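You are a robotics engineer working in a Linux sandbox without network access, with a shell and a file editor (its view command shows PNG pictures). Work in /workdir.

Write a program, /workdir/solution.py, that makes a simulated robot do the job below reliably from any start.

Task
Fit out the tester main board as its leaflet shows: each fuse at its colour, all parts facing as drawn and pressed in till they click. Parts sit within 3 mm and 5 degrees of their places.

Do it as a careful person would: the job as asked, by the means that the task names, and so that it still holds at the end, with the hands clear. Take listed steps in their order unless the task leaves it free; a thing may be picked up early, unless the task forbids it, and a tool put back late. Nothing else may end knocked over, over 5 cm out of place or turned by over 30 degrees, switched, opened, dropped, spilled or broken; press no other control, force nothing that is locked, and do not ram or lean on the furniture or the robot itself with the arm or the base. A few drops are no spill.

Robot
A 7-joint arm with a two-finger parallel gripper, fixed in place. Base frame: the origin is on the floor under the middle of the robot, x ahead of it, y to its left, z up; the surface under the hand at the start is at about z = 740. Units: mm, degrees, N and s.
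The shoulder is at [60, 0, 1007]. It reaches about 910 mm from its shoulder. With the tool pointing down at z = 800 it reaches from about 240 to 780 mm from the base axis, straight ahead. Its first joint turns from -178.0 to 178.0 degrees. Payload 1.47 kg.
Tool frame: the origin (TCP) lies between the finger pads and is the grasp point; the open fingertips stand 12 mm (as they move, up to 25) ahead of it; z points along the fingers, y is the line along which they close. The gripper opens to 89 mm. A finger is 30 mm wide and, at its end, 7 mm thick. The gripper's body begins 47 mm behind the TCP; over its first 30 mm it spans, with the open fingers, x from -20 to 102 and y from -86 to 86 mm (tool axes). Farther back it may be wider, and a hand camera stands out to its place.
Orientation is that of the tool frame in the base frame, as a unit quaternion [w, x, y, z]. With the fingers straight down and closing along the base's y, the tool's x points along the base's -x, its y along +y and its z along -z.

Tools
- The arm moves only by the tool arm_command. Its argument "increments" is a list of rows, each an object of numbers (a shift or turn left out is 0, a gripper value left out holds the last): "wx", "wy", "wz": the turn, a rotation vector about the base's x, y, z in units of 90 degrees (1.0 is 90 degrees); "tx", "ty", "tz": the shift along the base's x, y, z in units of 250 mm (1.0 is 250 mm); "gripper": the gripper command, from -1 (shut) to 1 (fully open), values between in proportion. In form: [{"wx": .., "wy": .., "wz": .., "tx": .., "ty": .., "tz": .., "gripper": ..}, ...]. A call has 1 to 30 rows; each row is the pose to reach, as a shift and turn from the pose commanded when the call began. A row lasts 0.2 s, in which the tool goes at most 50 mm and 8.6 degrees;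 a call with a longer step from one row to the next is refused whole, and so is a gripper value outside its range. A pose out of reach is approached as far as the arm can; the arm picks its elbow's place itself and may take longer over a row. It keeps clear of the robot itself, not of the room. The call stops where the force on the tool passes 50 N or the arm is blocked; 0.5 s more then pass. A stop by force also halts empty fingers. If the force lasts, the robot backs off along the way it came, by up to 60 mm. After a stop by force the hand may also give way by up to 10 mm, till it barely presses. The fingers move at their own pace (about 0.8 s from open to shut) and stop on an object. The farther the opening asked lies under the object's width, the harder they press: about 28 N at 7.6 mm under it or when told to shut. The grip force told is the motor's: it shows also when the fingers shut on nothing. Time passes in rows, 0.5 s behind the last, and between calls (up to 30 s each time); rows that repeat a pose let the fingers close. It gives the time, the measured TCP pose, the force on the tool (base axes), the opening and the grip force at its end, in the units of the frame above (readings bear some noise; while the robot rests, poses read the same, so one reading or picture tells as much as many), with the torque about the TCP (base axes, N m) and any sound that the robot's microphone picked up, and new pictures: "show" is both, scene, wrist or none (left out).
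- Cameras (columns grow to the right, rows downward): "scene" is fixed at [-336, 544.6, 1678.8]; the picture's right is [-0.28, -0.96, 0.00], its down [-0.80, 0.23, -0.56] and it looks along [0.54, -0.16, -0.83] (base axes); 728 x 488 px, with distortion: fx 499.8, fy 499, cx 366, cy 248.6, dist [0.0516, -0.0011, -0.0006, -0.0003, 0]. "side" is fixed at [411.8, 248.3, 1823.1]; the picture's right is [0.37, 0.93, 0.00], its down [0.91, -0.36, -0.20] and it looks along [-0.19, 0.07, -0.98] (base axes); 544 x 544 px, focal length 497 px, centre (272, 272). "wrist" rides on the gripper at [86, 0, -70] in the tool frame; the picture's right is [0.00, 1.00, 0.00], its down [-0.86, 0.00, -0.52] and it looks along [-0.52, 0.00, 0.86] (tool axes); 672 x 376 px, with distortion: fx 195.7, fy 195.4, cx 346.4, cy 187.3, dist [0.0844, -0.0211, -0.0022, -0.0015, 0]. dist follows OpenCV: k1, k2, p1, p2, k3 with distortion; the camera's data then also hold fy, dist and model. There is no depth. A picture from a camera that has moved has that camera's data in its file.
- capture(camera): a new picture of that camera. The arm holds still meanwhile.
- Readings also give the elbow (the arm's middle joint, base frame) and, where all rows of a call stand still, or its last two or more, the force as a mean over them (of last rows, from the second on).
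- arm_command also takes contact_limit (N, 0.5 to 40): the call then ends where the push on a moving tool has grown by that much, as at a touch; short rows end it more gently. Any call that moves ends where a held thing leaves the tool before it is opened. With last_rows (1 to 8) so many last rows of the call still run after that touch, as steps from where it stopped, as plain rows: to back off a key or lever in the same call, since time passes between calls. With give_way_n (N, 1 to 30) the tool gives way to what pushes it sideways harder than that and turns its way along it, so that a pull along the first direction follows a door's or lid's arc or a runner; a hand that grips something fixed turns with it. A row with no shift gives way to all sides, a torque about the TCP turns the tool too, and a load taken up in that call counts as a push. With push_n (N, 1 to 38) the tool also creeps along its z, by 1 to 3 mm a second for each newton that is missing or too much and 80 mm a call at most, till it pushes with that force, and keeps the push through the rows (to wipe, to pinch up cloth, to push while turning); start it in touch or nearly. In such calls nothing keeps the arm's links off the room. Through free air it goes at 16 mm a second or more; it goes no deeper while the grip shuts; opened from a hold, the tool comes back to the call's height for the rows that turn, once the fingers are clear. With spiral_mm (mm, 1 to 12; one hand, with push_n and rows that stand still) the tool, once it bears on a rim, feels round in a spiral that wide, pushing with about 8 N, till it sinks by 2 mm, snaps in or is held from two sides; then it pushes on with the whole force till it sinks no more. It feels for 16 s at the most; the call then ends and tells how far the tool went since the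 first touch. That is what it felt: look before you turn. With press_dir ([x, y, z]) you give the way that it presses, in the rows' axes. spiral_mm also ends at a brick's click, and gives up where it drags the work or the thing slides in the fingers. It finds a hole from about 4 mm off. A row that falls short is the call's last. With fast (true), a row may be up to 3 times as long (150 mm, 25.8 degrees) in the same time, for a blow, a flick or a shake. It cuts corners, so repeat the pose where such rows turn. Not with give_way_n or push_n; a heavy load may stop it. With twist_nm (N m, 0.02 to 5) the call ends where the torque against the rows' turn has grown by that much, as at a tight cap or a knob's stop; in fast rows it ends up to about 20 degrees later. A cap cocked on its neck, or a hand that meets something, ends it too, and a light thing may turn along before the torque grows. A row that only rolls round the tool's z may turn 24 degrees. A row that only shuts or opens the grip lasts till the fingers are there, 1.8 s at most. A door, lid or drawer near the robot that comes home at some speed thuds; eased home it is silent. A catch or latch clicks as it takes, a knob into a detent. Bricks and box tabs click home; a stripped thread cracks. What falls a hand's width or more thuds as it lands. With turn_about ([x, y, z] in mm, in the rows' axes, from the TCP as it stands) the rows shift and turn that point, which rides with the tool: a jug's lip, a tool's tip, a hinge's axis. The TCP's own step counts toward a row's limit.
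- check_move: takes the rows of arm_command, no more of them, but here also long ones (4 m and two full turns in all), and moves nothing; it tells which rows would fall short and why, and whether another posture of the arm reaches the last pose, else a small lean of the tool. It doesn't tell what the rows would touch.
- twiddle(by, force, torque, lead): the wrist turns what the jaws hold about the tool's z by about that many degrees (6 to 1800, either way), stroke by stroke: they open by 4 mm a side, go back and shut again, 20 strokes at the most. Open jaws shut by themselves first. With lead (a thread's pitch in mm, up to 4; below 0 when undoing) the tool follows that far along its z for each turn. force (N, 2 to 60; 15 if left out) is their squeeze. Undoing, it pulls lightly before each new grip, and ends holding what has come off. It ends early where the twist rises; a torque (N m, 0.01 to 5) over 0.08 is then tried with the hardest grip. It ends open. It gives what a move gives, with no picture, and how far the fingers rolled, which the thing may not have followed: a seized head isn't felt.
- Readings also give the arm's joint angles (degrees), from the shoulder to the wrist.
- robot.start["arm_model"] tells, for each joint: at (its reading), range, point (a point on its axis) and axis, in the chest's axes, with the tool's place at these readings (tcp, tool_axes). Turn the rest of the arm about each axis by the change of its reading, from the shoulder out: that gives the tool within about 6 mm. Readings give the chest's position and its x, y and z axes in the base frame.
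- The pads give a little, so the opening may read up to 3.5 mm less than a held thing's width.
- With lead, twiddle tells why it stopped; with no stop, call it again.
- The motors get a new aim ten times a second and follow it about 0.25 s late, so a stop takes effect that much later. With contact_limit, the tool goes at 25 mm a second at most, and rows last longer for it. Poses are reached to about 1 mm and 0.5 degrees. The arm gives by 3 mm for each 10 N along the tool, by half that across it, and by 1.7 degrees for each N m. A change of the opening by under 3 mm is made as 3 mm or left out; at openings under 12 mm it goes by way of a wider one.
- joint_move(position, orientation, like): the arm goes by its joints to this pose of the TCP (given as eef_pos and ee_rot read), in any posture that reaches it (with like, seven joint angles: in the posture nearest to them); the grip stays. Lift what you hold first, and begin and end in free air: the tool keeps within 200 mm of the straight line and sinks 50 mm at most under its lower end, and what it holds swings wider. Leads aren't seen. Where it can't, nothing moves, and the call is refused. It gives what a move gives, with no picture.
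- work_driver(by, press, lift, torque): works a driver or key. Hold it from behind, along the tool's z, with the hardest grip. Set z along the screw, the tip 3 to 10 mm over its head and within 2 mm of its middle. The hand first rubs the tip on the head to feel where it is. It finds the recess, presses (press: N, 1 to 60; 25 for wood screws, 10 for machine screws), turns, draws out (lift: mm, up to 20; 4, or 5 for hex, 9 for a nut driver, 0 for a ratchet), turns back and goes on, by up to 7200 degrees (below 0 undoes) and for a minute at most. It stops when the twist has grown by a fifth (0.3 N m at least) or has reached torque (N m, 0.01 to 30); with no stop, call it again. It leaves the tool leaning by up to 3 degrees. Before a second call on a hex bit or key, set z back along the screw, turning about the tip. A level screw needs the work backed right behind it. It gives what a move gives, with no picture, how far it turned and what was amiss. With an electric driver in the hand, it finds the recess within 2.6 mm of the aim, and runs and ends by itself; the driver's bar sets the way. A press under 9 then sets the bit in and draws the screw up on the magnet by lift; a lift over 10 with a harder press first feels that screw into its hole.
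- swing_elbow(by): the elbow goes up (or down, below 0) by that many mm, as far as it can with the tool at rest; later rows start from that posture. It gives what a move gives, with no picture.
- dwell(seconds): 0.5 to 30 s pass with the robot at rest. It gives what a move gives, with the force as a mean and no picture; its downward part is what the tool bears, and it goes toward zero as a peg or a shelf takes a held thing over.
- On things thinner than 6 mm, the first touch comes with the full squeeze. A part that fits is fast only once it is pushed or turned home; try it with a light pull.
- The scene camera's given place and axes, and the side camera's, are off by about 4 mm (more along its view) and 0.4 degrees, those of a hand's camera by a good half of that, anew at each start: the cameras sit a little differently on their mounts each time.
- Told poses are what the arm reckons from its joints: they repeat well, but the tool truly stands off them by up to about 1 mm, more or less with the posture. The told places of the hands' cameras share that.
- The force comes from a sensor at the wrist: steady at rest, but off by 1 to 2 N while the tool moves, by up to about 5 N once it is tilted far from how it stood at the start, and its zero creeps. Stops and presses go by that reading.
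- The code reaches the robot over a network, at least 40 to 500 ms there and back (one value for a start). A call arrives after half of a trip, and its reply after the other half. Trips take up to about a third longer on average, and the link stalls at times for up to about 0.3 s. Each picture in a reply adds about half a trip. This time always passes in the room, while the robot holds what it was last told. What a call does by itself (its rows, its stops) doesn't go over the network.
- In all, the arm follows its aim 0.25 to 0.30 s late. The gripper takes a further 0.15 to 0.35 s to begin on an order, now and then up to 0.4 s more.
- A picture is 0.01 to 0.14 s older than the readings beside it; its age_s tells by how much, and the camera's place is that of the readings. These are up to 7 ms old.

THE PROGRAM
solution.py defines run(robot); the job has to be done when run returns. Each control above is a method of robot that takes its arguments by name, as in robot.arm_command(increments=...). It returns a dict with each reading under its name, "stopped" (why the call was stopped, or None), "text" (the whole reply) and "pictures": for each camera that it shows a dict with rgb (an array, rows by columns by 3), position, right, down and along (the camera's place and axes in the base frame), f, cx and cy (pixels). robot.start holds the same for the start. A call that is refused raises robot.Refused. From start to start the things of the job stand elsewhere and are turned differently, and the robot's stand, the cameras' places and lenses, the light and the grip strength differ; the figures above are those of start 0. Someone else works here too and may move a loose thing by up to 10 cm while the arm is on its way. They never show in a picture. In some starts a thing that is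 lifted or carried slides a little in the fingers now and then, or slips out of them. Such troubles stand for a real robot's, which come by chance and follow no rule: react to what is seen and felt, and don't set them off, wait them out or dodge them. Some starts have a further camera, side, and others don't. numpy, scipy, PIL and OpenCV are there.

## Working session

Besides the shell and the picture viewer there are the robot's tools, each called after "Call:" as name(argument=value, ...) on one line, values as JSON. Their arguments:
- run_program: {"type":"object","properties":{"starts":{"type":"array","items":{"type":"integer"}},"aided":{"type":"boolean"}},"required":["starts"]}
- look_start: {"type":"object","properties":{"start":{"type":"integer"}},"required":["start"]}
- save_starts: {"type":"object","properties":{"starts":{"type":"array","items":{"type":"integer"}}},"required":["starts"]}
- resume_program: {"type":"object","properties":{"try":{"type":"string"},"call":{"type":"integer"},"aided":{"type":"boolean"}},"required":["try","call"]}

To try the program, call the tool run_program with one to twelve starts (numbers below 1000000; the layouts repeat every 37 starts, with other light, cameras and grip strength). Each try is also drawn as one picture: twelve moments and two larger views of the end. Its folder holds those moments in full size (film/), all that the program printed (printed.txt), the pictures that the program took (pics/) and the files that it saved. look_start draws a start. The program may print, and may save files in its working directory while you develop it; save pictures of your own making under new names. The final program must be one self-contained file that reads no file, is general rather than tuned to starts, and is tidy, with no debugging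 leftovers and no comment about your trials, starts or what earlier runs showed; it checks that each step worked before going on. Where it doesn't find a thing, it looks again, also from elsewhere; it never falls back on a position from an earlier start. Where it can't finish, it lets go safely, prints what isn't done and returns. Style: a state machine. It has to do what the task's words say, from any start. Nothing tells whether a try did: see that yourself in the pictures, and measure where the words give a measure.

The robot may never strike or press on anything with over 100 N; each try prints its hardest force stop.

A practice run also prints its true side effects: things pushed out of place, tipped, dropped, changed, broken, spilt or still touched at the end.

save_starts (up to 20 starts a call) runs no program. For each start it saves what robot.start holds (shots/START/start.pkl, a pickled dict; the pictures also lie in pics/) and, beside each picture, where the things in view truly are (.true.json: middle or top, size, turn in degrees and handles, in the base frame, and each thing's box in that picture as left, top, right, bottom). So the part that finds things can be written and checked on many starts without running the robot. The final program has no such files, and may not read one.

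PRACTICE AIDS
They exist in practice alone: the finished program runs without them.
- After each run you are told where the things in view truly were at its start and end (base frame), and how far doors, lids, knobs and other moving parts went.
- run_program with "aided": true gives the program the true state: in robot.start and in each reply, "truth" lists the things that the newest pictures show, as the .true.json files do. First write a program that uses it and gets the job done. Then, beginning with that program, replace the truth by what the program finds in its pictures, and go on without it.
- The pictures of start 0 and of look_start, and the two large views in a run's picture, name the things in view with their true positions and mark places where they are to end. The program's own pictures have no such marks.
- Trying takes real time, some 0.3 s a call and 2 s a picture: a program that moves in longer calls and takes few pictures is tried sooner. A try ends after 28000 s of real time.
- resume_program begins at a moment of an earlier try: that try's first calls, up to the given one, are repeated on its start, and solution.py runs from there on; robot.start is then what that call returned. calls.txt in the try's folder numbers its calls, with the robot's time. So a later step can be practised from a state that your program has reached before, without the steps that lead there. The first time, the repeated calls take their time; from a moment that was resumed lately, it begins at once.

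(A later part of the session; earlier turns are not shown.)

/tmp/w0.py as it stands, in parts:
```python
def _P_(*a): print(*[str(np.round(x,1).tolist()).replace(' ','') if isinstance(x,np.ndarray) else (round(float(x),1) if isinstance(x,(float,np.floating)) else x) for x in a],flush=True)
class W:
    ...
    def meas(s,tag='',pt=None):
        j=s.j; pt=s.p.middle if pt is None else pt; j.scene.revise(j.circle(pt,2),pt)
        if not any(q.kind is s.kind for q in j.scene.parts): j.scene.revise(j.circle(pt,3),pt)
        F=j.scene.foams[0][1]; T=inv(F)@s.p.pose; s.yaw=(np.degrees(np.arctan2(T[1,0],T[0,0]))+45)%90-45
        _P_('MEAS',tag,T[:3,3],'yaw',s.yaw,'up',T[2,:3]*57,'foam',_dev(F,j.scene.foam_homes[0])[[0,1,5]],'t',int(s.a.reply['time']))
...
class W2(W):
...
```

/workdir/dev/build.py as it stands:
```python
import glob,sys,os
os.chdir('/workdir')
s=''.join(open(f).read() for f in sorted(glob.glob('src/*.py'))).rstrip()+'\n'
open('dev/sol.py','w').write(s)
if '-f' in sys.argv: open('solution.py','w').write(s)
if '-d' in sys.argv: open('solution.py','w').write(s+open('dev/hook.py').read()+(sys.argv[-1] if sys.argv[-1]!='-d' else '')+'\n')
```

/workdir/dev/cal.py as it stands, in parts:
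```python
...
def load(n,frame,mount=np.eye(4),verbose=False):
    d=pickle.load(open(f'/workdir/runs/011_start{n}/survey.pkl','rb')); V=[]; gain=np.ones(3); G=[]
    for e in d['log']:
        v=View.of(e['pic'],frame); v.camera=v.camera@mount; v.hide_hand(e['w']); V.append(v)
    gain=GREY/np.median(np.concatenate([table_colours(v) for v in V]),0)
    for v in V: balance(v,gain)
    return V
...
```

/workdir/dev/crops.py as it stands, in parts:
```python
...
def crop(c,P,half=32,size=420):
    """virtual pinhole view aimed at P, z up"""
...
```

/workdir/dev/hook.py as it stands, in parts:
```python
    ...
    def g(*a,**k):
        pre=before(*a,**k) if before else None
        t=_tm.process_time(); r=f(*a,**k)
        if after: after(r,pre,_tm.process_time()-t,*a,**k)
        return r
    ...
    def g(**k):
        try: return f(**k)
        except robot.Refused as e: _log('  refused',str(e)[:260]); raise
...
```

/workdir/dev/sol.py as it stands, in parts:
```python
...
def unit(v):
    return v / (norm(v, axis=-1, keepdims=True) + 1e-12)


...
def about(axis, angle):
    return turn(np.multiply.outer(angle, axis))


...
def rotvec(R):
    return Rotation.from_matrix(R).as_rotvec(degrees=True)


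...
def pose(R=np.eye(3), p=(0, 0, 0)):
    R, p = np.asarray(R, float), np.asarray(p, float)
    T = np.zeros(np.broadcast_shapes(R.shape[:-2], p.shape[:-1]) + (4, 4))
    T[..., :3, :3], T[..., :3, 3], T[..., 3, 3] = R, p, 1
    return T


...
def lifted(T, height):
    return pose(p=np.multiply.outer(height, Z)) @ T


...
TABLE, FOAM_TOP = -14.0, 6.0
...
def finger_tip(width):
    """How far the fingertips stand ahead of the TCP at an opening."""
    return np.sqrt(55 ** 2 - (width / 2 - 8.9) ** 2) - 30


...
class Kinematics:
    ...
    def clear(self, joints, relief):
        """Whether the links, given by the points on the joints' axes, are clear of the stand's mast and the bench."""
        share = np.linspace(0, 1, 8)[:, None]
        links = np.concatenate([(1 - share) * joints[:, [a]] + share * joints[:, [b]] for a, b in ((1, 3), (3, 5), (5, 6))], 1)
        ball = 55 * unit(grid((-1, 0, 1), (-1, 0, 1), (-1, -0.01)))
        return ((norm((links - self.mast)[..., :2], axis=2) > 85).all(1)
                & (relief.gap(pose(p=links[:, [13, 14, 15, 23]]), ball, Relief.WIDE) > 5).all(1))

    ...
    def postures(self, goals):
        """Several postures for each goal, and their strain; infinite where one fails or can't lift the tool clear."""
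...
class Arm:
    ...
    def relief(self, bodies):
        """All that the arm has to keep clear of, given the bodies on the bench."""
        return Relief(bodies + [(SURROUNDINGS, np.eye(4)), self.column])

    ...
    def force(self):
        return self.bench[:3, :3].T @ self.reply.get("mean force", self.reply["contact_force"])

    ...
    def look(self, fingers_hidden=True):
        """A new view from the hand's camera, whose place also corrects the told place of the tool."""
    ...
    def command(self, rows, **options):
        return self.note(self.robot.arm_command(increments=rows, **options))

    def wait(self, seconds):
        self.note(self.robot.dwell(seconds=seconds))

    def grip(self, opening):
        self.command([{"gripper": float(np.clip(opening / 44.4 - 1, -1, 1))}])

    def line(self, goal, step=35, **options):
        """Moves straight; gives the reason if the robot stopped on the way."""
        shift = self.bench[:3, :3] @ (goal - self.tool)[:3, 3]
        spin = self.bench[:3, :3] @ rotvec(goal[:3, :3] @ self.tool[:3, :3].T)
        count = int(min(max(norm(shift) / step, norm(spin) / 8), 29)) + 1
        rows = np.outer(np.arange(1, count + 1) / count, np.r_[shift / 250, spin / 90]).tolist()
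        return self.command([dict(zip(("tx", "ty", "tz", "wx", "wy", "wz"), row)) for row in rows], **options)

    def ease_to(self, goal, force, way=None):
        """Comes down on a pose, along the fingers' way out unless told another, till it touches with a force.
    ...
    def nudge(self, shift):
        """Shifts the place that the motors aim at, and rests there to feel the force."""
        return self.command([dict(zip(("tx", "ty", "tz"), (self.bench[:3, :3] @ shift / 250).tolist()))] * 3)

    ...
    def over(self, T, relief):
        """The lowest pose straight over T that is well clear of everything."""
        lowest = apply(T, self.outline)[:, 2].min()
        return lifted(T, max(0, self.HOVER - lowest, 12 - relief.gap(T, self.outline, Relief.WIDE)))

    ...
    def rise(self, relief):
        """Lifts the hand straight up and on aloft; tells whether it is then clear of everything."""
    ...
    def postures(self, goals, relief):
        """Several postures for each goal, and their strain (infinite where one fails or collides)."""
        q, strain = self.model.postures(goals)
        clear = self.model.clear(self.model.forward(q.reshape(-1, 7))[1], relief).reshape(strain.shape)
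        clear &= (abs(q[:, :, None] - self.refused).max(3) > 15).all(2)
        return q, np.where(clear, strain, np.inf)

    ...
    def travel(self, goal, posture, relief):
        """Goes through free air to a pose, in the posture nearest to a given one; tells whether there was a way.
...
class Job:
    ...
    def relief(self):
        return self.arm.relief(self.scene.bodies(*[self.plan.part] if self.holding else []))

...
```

Call:
run_program(starts=[118,112,75,81])

```text
start 118: the program ran to its end; ended at 75 s after 46 calls; force stops 1, the hardest at 50 N; side effects: none; picture: runs/048_start118/film.png
truly, at the start (base frame, mm): load module middle [556.0, 337.0, 752.0], turned 135.0 degrees; load module middle [482.0, 98.0, 754.0], turned 88.0 degrees; load module middle [721.0, 250.0, 754.0], turned -129.0 degrees; load module middle [486.0, 213.0, 756.0], turned -169.0 degrees; blue relay middle [306.0, 633.0, 751.0], turned -139.0 degrees; blue relay middle [393.0, 212.0, 751.0], turned -144.0 degrees; blue relay middle [52.0, 516.0, 751.0], turned -41.0 degrees; blue relay middle [179.0, 640.0, 751.0], turned 126.0 degrees; green blade fuse middle [195.0, 367.0, 744.0], turned 146.0 degrees; red blade fuse middle [169.0, 549.0, 765.0], turned 51.0 degrees; yellow blade fuse middle [290.0, 475.0, 750.0], turned 32.0 degrees; orange blade fuse middle [158.0, 612.0, 744.0], turned 7.0 degrees; green terminal block middle [563.0, 272.0, 747.0], turned -54.0 degrees; green terminal block middle [657.0, 283.0, 747.0], turned 55.0 degrees; green terminal block middle [370.0, 251.0, 755.0], turned 46.0 degrees; green terminal block middle [649.0, 68.0, 747.0], turned -161.0 degrees
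truly, at the end (base frame, mm): load module middle [556.0, 337.0, 752.0], turned 135.0 degrees; load module middle [482.0, 98.0, 754.0], turned 88.0 degrees; load module middle [721.0, 250.0, 754.0], turned -129.0 degrees; load module middle [486.0, 213.0, 756.0], turned -169.0 degrees; blue relay middle [306.0, 633.0, 751.0], turned -139.0 degrees; blue relay middle [393.0, 212.0, 751.0], turned -144.0 degrees; blue relay middle [52.0, 516.0, 751.0], turned -41.0 degrees; blue relay middle [179.0, 640.0, 751.0], turned 126.0 degrees; green blade fuse middle [195.0, 367.0, 744.0], turned 146.0 degrees; red blade fuse middle [183.0, 549.0, 765.0], turned 52.0 degrees; yellow blade fuse middle [290.0, 475.0, 750.0], turned 32.0 degrees; orange blade fuse middle [158.0, 612.0, 744.0], turned 7.0 degrees; green terminal block middle [563.0, 272.0, 747.0], turned -54.0 degrees; green terminal block middle [657.0, 283.0, 747.0], turned 55.0 degrees; green terminal block middle [370.0, 251.0, 755.0], turned 46.0 degrees; green terminal block middle [649.0, 68.0, 747.0], turned -161.0 degrees
MEAS start [-43.7,-3.3,7.0] yaw 6.5 up [-0.3,-0.0,57.0] foam [0.3,0.1,0.0] t 13
 opt 0 1 lean [-0.1,0.7,0.7] strain 0.1 0.2 False gap 4.4
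 opt 0 -1 lean [0.1,-0.7,0.7] strain 0.1 5.2 True gap 4.4
 opt 180 1 lean [0.1,-0.7,0.7] strain 0.2 6.4 True gap 4.4
 opt 180 -1 lean [-0.1,0.7,0.7] strain 0.2 0.3 False gap 4.4
  grip [0.1,0.0,0.0,0.0,0.0,0.0] F [-0.0,-0.0,-0.0] T [0.1,-0.1,0.0] w 32.0  t 30
  pressed [-0.6,1.5,-2.3,-0.1,-0.2,-0.0] F [1.3,-2.1,6.3] T [0.0,-1.4,0.3] w 31.7  t 35
  th5 [-0.8,-0.9,-0.3,5.0,0.5,-0.0] F [0.1,0.4,4.3] T [-0.7,-1.0,0.0] w 31.7  t 36
  th10 [0.1,-2.5,1.1,9.6,0.9,0.2] F [-1.6,3.0,7.5] T [-0.4,-3.3,3.0] w 32.3  t 38
  th15 [0.1,-4.0,1.6,9.6,0.9,0.2] F [-0.6,-0.6,0.6] T [-0.8,-1.2,0.0] w 31.7 stopped in row 1: the force on the tool passed its t 39
  th20 [-0.6,-6.5,5.7,20.1,2.1,-0.2] F [1.4,0.9,10.0] T [-0.5,-3.6,-2.4] w 32.3  t 41
  th25 [0.5,-11.2,4.5,24.7,2.7,-0.0] F [-1.4,0.2,9.8] T [0.5,-1.5,2.4] w 33.9  t 43
  th30 [0.2,-12.9,6.2,31.1,3.2,-0.3] F [-2.6,-1.2,2.0] T [0.7,-1.8,-0.5] w 32.0 stopped in row 1: the held thing left the tool; th t 45
  th35 [3.7,-16.8,5.1,34.1,3.4,-0.5] F [2.5,-5.7,9.5] T [-1.8,-1.7,-0.1] w 32.0  t 47
  th40 [2.3,-19.0,4.4,39.5,4.4,-0.4] F [0.4,-1.4,2.9] T [0.4,-1.3,-0.2] w 31.7  t 49
  th45 [1.7,-22.9,3.9,44.7,4.8,0.2] F [0.3,-1.5,3.9] T [0.2,-0.9,-0.1] w 31.7  t 50
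  open [2.1,-21.9,5.0,44.9,4.8,0.1] F [-0.8,1.1,1.7] T [1.8,-0.4,0.0] w 45.4  t 53
  back [2.8,-44.9,23.6,44.7,5.0,0.3] F [-0.2,-0.7,-0.2] T [1.1,-0.1,0.4] w 45.4  t 57
MEAS end [-44.0,-3.4,6.2] yaw 7.2 up [1.1,0.4,57.0] foam [9.8,10.9,1.0] t 73

start 112: the program ran to its end; ended at 54 s after 46 calls; force stops 0; side effects: none; picture: runs/048_start112/film.png
truly, at the start (base frame, mm): load module middle [697.0, 373.0, 754.0], turned 45.0 degrees; load module middle [547.0, 410.0, 754.0], turned -148.0 degrees; load module middle [672.0, 245.0, 754.0], turned 60.0 degrees; load module middle [359.0, 380.0, 754.0], turned -124.0 degrees; blue relay middle [327.0, 783.0, 751.0], turned 78.0 degrees; blue relay middle [105.0, 677.0, 751.0], turned 135.0 degrees; blue relay middle [250.0, 495.0, 751.0], turned -10.0 degrees; blue relay middle [317.0, 633.0, 760.0], turned 172.0 degrees; green blade fuse middle [194.0, 531.0, 744.0], turned -30.0 degrees; red blade fuse middle [71.0, 651.0, 744.0], turned -45.0 degrees; yellow blade fuse middle [231.0, 646.0, 765.0], turned -45.0 degrees; orange blade fuse middle [172.0, 661.0, 765.0], turned -128.0 degrees; green terminal block middle [551.0, 169.0, 747.0], turned 85.0 degrees; green terminal block middle [465.0, 519.0, 768.0], turned 38.0 degrees; green terminal block middle [389.0, 316.0, 747.0], turned 162.0 degrees; green terminal block middle [496.0, 389.0, 759.0], turned 142.0 degrees
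truly, at the end (base frame, mm): load module middle [697.0, 373.0, 754.0], turned 45.0 degrees; load module middle [547.0, 410.0, 754.0], turned -148.0 degrees; load module middle [672.0, 245.0, 754.0], turned 60.0 degrees; load module middle [359.0, 380.0, 754.0], turned -124.0 degrees; blue relay middle [327.0, 783.0, 751.0], turned 78.0 degrees; blue relay middle [105.0, 677.0, 751.0], turned 135.0 degrees; blue relay middle [250.0, 495.0, 751.0], turned -10.0 degrees; blue relay middle [317.0, 633.0, 760.0], turned 172.0 degrees; green blade fuse middle [194.0, 531.0, 744.0], turned -30.0 degrees; red blade fuse middle [71.0, 651.0, 744.0], turned -45.0 degrees; yellow blade fuse middle [244.0, 648.0, 765.0], turned -44.0 degrees; orange blade fuse middle [184.0, 663.0, 765.0], turned -128.0 degrees; green terminal block middle [551.0, 169.0, 747.0], turned 85.0 degrees; green terminal block middle [465.0, 519.0, 768.0], turned 38.0 degrees; green terminal block middle [389.0, 316.0, 747.0], turned 162.0 degrees; green terminal block middle [496.0, 389.0, 759.0], turned 142.0 degrees
MEAS start [-20.5,-22.5,6.6] yaw 6.5 up [-0.4,-0.1,57.0] foam [0.4,0.1,0.0] t 9
 opt 0 1 lean [-0.1,0.7,0.7] strain 0.1 0.9 False gap 4.4
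 opt 0 -1 lean [0.1,-0.7,0.7] strain 0.1 1.9 True gap 4.4
 opt 180 1 lean [0.1,-0.7,0.7] strain 0.2 2.6 True gap 4.4
 opt 180 -1 lean [-0.1,0.7,0.7] strain 0.2 1.1 False gap 4.4
  grip [0.0,0.0,0.0,0.0,0.0,0.0] F [-0.0,0.0,0.0] T [0.2,-0.2,-0.1] w 31.6  t 22
  pressed [-0.1,0.3,-1.5,0.0,0.0,0.0] F [1.8,-2.5,6.4] T [-0.9,-0.2,-0.0] w 32.0  t 26
  th5 [0.2,-1.8,-0.0,4.7,0.5,0.1] F [1.2,-1.3,5.1] T [-1.3,-0.3,-0.0] w 32.0  t 27
  th10 [-0.1,-3.3,1.6,10.2,1.2,0.2] F [0.5,-1.3,7.2] T [-2.2,-0.2,-0.1] w 32.3  t 28
  th15 [1.0,-6.6,3.0,14.7,1.9,-0.2] F [-0.9,2.1,2.5] T [-2.5,-1.6,-0.3] w 32.6  t 29
  th20 [0.7,-9.1,4.7,20.1,2.0,0.1] F [0.9,2.1,5.9] T [-2.5,-0.6,-0.6] w 33.7  t 31
  th25 [1.3,-11.7,5.8,25.0,3.0,-0.1] F [-1.8,1.9,7.9] T [-0.9,2.3,1.6] w 34.0  t 32
  th30 [-3.1,-19.0,7.9,30.8,4.0,0.6] F [-1.3,-0.5,1.3] T [-0.1,-1.1,-0.6] w 32.0 stopped in row 1: the held thing left the tool; th t 34
  th35 [0.5,-17.7,6.0,34.5,3.8,0.0] F [5.1,-13.4,20.4] T [6.2,-0.8,-2.2] w 32.0  t 35
  th40 [5.8,-19.3,3.9,39.6,4.3,-0.2] F [-0.8,0.8,3.2] T [-0.2,0.2,-0.1] w 31.6  t 36
  th45 [5.9,-23.2,3.4,44.9,4.7,-0.1] F [2.4,-1.5,4.1] T [-0.6,-1.1,-0.2] w 32.0  t 37
  open [6.5,-22.2,4.5,44.9,4.7,-0.2] F [-0.9,1.4,2.1] T [1.1,-0.3,-0.3] w 44.9  t 40
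  back [2.7,-45.4,23.6,44.5,5.2,0.2] F [-0.1,-0.2,-0.5] T [0.7,-0.1,-0.2] w 44.9  t 41
MEAS end [-20.5,-22.7,6.1] yaw 6.7 up [-0.5,-0.7,57.0] foam [6.9,10.1,0.5] t 53

start 75: the program ran to its end; ended at 44 s after 43 calls; force stops 0; side effects: none; picture: runs/048_start75/film.png
truly, at the start (base frame, mm): load module middle [697.0, 373.0, 754.0], turned 45.0 degrees; load module middle [547.0, 410.0, 754.0], turned -148.0 degrees; load module middle [672.0, 245.0, 754.0], turned 60.0 degrees; load module middle [359.0, 380.0, 754.0], turned -124.0 degrees; blue relay middle [327.0, 783.0, 751.0], turned 78.0 degrees; blue relay middle [105.0, 677.0, 751.0], turned 135.0 degrees; blue relay middle [250.0, 495.0, 751.0], turned -10.0 degrees; blue relay middle [317.0, 633.0, 760.0], turned 172.0 degrees; green blade fuse middle [194.0, 531.0, 744.0], turned -30.0 degrees; red blade fuse middle [71.0, 651.0, 744.0], turned -45.0 degrees; yellow blade fuse middle [231.0, 646.0, 765.0], turned -45.0 degrees; orange blade fuse middle [172.0, 661.0, 765.0], turned -128.0 degrees; green terminal block middle [551.0, 169.0, 747.0], turned 85.0 degrees; green terminal block middle [465.0, 519.0, 768.0], turned 38.0 degrees; green terminal block middle [389.0, 316.0, 747.0], turned 162.0 degrees; green terminal block middle [496.0, 389.0, 759.0], turned 142.0 degrees
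truly, at the end (base frame, mm): load module middle [697.0, 373.0, 754.0], turned 45.0 degrees; load module middle [547.0, 410.0, 754.0], turned -148.0 degrees; load module middle [672.0, 245.0, 754.0], turned 60.0 degrees; load module middle [359.0, 380.0, 754.0], turned -124.0 degrees; blue relay middle [327.0, 783.0, 751.0], turned 78.0 degrees; blue relay middle [102.0, 684.0, 751.0], turned 136.0 degrees; blue relay middle [250.0, 495.0, 751.0], turned -10.0 degrees; blue relay middle [317.0, 633.0, 760.0], turned 172.0 degrees; green blade fuse middle [194.0, 531.0, 744.0], turned -30.0 degrees; red blade fuse middle [70.0, 652.0, 744.0], turned -44.0 degrees; yellow blade fuse middle [229.0, 663.0, 765.0], turned -45.0 degrees; orange blade fuse middle [169.0, 677.0, 765.0], turned -128.0 degrees; green terminal block middle [551.0, 169.0, 747.0], turned 85.0 degrees; green terminal block middle [465.0, 519.0, 768.0], turned 38.0 degrees; green terminal block middle [389.0, 316.0, 747.0], turned 162.0 degrees; green terminal block middle [496.0, 389.0, 759.0], turned 142.0 degrees
MEAS start [-20.4,-22.9,7.3] yaw 6.7 up [0.2,-0.0,57.0] foam [0.4,0.1,0.0] t 8
 opt 0 1 lean [-0.1,0.7,0.7] strain 0.1 0.9 False gap 4.2
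 opt 0 -1 lean [0.1,-0.7,0.7] strain 0.1 1.9 True gap 4.2
 opt 180 1 lean [0.1,-0.7,0.7] strain 0.2 2.6 True gap 4.2
 opt 180 -1 lean [-0.1,0.7,0.7] strain 0.2 1.1 False gap 4.2
  grip [0.0,0.0,0.0,0.0,0.0,-0.3] F [0.1,-0.0,0.5] T [0.1,0.9,1.7] w 29.2  t 21
  th5 [0.0,-1.4,3.6,4.4,0.9,-0.2] F [0.2,0.5,2.9] T [-2.8,-1.7,-0.4] w 29.2  t 22
  th10 [0.4,-2.8,6.7,9.8,1.2,-0.3] F [0.6,4.0,6.8] T [-5.1,-0.9,-0.6] w 30.4  t 23
  th15 [0.2,-7.7,3.3,15.3,2.0,-0.5] F [-0.7,1.7,7.6] T [-4.0,1.8,0.3] w 32.4  t 24
  th20 [0.5,-9.5,6.2,20.1,2.5,-0.0] F [1.7,2.5,9.4] T [-3.0,-1.0,-1.2] w 32.8  t 25
  th25 [1.8,-11.0,7.6,25.2,3.2,-0.1] F [0.6,2.1,9.8] T [-2.3,0.8,2.1] w 33.1  t 26
  th30 [3.1,-14.1,6.4,29.6,3.4,-0.5] F [1.2,4.1,10.5] T [-2.4,-0.9,2.0] w 34.4  t 27
  th35 [-3.2,-20.6,15.6,35.9,5.4,-0.3] F [0.3,-6.6,22.5] T [0.2,7.3,5.3] w 0.0  t 28
  th40 [-4.1,-20.6,16.3,35.9,5.5,-0.2] F [-0.0,-0.3,-0.2] T [0.3,-0.1,-0.1] w 0.0 stopped in row 1: the held thing left the tool; th t 28
  th45 [2.5,-22.5,11.3,44.7,5.2,-0.6] F [1.7,-2.2,8.5] T [0.4,-1.9,-2.5] w 0.0  t 29
  open [1.8,-23.4,7.9,44.6,5.5,-0.1] F [-0.0,0.5,1.0] T [-0.3,-0.6,-0.1] w 45.2  t 31
  back [5.9,-44.1,28.9,44.5,5.6,-0.2] F [-0.5,0.4,-0.3] T [-0.1,-0.6,-0.4] w 45.2  t 33
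MEAS end [-20.2,-24.1,0.3] yaw 6.6 up [1.7,-6.1,56.6] foam [-13.5,9.4,0.6] t 44

start 81: the program ran to its end; ended at 203 s after 136 calls; force stops 0; side effects: none; picture: runs/048_start81/film.png
truly, at the start (base frame, mm): load module middle [556.0, 337.0, 752.0], turned 135.0 degrees; load module middle [482.0, 98.0, 754.0], turned 88.0 degrees; load module middle [721.0, 250.0, 754.0], turned -129.0 degrees; load module middle [486.0, 213.0, 756.0], turned -169.0 degrees; blue relay middle [306.0, 633.0, 751.0], turned -138.0 degrees; blue relay middle [393.0, 212.0, 751.0], turned -144.0 degrees; blue relay middle [52.0, 516.0, 751.0], turned -41.0 degrees; blue relay middle [179.0, 640.0, 751.0], turned 126.0 degrees; green blade fuse middle [195.0, 367.0, 744.0], turned 146.0 degrees; red blade fuse middle [169.0, 549.0, 765.0], turned 51.0 degrees; yellow blade fuse middle [290.0, 475.0, 750.0], turned 32.0 degrees; orange blade fuse middle [158.0, 612.0, 744.0], turned 7.0 degrees; green terminal block middle [563.0, 272.0, 747.0], turned -54.0 degrees; green terminal block middle [657.0, 283.0, 747.0], turned 55.0 degrees; green terminal block middle [370.0, 251.0, 755.0], turned 46.0 degrees; green terminal block middle [649.0, 68.0, 747.0], turned -161.0 degrees
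truly, at the end (base frame, mm): load module middle [556.0, 337.0, 752.0], turned 135.0 degrees; load module middle [482.0, 98.0, 754.0], turned 88.0 degrees; load module middle [721.0, 250.0, 754.0], turned -129.0 degrees; load module middle [486.0, 213.0, 756.0], turned -169.0 degrees; blue relay middle [306.0, 633.0, 751.0], turned -138.0 degrees; blue relay middle [393.0, 212.0, 751.0], turned -144.0 degrees; blue relay middle [52.0, 516.0, 751.0], turned -41.0 degrees; blue relay middle [179.0, 640.0, 751.0], turned 126.0 degrees; green blade fuse middle [195.0, 367.0, 744.0], turned 146.0 degrees; red blade fuse middle [167.0, 569.0, 765.0], turned 52.0 degrees; yellow blade fuse middle [290.0, 475.0, 750.0], turned 32.0 degrees; orange blade fuse middle [158.0, 612.0, 744.0], turned 7.0 degrees; green terminal block middle [563.0, 272.0, 747.0], turned -54.0 degrees; green terminal block middle [657.0, 283.0, 747.0], turned 55.0 degrees; green terminal block middle [370.0, 251.0, 755.0], turned 46.0 degrees; green terminal block middle [649.0, 68.0, 747.0], turned -161.0 degrees
MEAS start [-43.9,-3.4,6.7] yaw 6.4 up [-0.0,0.5,57.0] foam [0.1,0.1,0.0] t 156
 opt 0 1 lean [0.1,-0.7,0.7] strain 0.2 6.4 True gap 4.2
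 opt 0 -1 lean [-0.1,0.7,0.7] strain 0.2 0.3 False gap 4.2
 opt 180 1 lean [-0.1,0.7,0.7] strain 0.1 0.2 False gap 4.2
 opt 180 -1 lean [0.1,-0.7,0.7] strain 0.1 5.1 True gap 4.2
  grip [0.3,0.3,0.2,-0.0,-0.5,0.1] F [-0.2,-0.2,1.2] T [3.7,-0.3,0.5] w 28.8  t 172
  th5 [0.7,-2.3,3.0,4.2,-0.3,0.2] F [0.3,1.7,2.1] T [-2.0,2.5,-1.4] w 29.7  t 173
  th10 [-0.4,-4.1,3.0,10.1,0.9,0.3] F [-0.3,0.2,3.5] T [-4.7,-1.5,-0.4] w 31.3  t 174
  th15 [-0.3,-5.5,7.0,15.7,1.6,-0.0] F [2.0,0.3,13.1] T [2.1,-1.6,-2.9] w 31.3  t 175
  th20 [-0.7,-7.2,9.6,20.2,1.8,-0.1] F [-1.9,3.5,13.7] T [-0.5,-1.3,0.9] w 32.0  t 177
  th25 [0.5,-12.6,11.6,25.4,2.8,0.0] F [-3.4,-6.5,24.3] T [3.4,11.7,11.9] w 24.8  t 178
  th30 [-1.5,-13.5,14.5,26.1,3.1,-0.0] F [-1.0,-0.4,-0.8] T [1.1,-1.3,-0.7] w 0.0 stopped in row 1: the held thing left the tool; th t 179
  th35 [2.3,-17.0,9.2,34.7,3.5,0.4] F [-1.2,-0.3,-0.8] T [1.1,-1.1,-1.0] w 0.0  t 181
  th40 [2.5,-20.2,7.8,39.4,3.9,0.1] F [-1.8,0.2,-1.2] T [1.2,-1.5,-1.7] w 0.0  t 181
  th45 [2.8,-23.7,6.1,44.8,4.7,0.1] F [-1.4,-0.2,-0.7] T [1.0,-1.0,-1.4] w 0.0  t 183
  open [3.2,-23.7,5.6,45.1,4.7,0.2] F [-1.7,1.2,0.7] T [1.2,-1.5,-1.9] w 45.5  t 185
  back [5.3,-45.9,26.1,45.0,4.8,0.2] F [-1.6,0.1,-0.7] T [0.8,-1.4,-1.7] w 45.5  t 188
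MEAS end [-43.6,-2.8,5.2] yaw 6.8 up [0.0,-0.6,57.0] foam [-15.6,12.7,0.0] t 202
```

```bash
cd /workdir && python3 - <<'E'
from PIL import Image
import glob
ims=[]
for s in (118,112,75):
    fs=sorted(glob.glob(f'runs/048_start{s}/pics/*_wrist.png'),key=lambda f:int(f.split('/')[-1].split('_')[0]))
    print([f.split('/')[-1] for f in fs])
    ims+=[Image.open(f).crop((186,120,506,340)) for f in fs[-6:-2]]
c=Image.new('RGB',(1280,660))
for i,m in enumerate(ims): c.paste(m,(320*(i%4),220*(i//4)))
c.save('/tmp/a.png')
E
```

```text
['000_wrist.png', '001_wrist.png', '006_wrist.png', '011_wrist.png', '031_wrist.png', '036_wrist.png', '041_wrist.png', '044_wrist.png', '053_wrist.png', '058_wrist.png']
['000_wrist.png', '001_wrist.png', '005_wrist.png', '010_wrist.png', '030_wrist.png', '035_wrist.png', '039_wrist.png', '042_wrist.png', '050_wrist.png', '055_wrist.png']
['000_wrist.png', '001_wrist.png', '005_wrist.png', '010_wrist.png', '026_wrist.png', '030_wrist.png', '035_wrist.png', '037_wrist.png', '046_wrist.png', '051_wrist.png']
```

View /tmp/a.png

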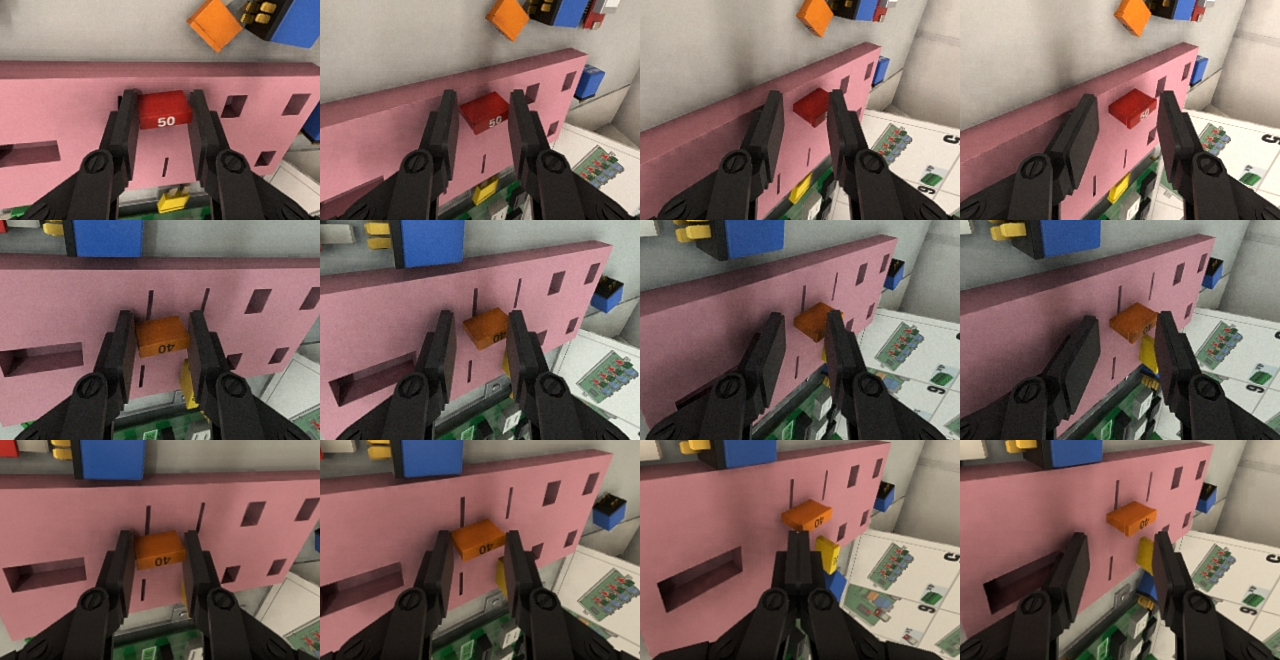

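```bash
cd /workdir; cat >> /tmp/w0.py <<'E'
class W3(W2):
    def tp(s,w,h=17):
        th=np.degrees(np.arcsin(h/(w+7)))
        return pose(s.R0,s.P)@pose(about(X,s.side*th))@pose(p=(0,-s.side*(w/2+7),-finger_tip(w)))
    def stance(s,dirn,w):
        a,p,rel=s.a,s.p,s.j.relief(); ax=unit(p.pose[:3,0]*(1,1,0)); ax=ax*np.sign(ax[1])*dirn
        s.P=np.r_[(p.middle+ax*(np.sqrt((w+7)**2-17**2)-14.5-4))[:2],FOAM_TOP]; opts=[]
        for side in (1,-1):
            s.side=side; s.R0=np.transpose([np.cross(side*ax,-Z),side*ax,-Z]); g=s.tp(w)
            q,st=a.postures(g[None],rel); opts.append((st.min(),side,s.R0,q[0][st[0].argmin()]))
        sc,s.side,s.R0,q=min(opts,key=lambda o:o[0]); g=s.tp(w); _P_('stance',sc,s.side,s.P)
        a.rise(rel); a.grip(w); assert a.travel(a.over(lifted(g,25),rel),q,rel)
        a.ease_to(lifted(g,2),4,Z); a.nudge(np.zeros(3)); s.f0=a.force; s.t0=np.array(a.reply['torque']); s.g=a.tool
    def go(s,goal,w,n=3):
        a=s.a; shift=a.bench[:3,:3]@(goal[:3,3]-s.cmd[:3,3]); spin=a.bench[:3,:3]@rotvec(goal[:3,:3]@s.cmd[:3,:3].T)
        row=dict(zip(("tx","ty","tz","wx","wy","wz"),np.r_[shift/250,spin/90].tolist())); row['gripper']=float(w/44.4-1)
        st=a.command([row]*n); s.cmd=a.tool if st else goal
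E
cat > /tmp/w1.py <<'E'
def run(robot):
    w=W3(robot,{118:'044_start118',112:'047_start112',75:'040_start75',81:'048_start81'}); a=w.a; w.meas('start')
    W_=72; w.stance(-1 if w.n in (118,112) else 1,W_); w.cmd=a.tool; w.st('stance'); dz=0
    for i in range(40):
        f=a.force[2]-w.f0[2]
        dz+=np.clip((f-22)/4,-2.5,2)
        if f>16 and a.width<W_+2.2: W_-=3.2
        if W_<26: break
        w.go(lifted(w.tp(max(W_,a.width-3.2)),dz),W_,5); w.st(f'W{W_:.0f}')
        if a.width>W_+1: a.wait(5); w.st('   wait')
        if i%6==5: a.look()
    a.look(); a.line(lifted(a.tool,2),2); a.grip(a.width+10); a.line(lifted(a.tool,40),8); w.st('back'); w.meas('end')
_J.clear()
E
python3 - <<'E'
import pickle
f=open('/workdir/runs/048_start81/events.pkl','rb')
L=[]
while True:
    try: e=pickle.load(f)
    except Exception: break
    if e['tag']=='look': L.append((e['n'],len(e['parts'])))
print(L[20:28])
E
python3 dev/build.py -d "$(cat /tmp/w0.py /tmp/w1.py)"
```

```text
[(21, 0), (22, 0), (23, 0), (24, 17), (25, 17), (26, 17), (27, 17), (28, 17)]
```

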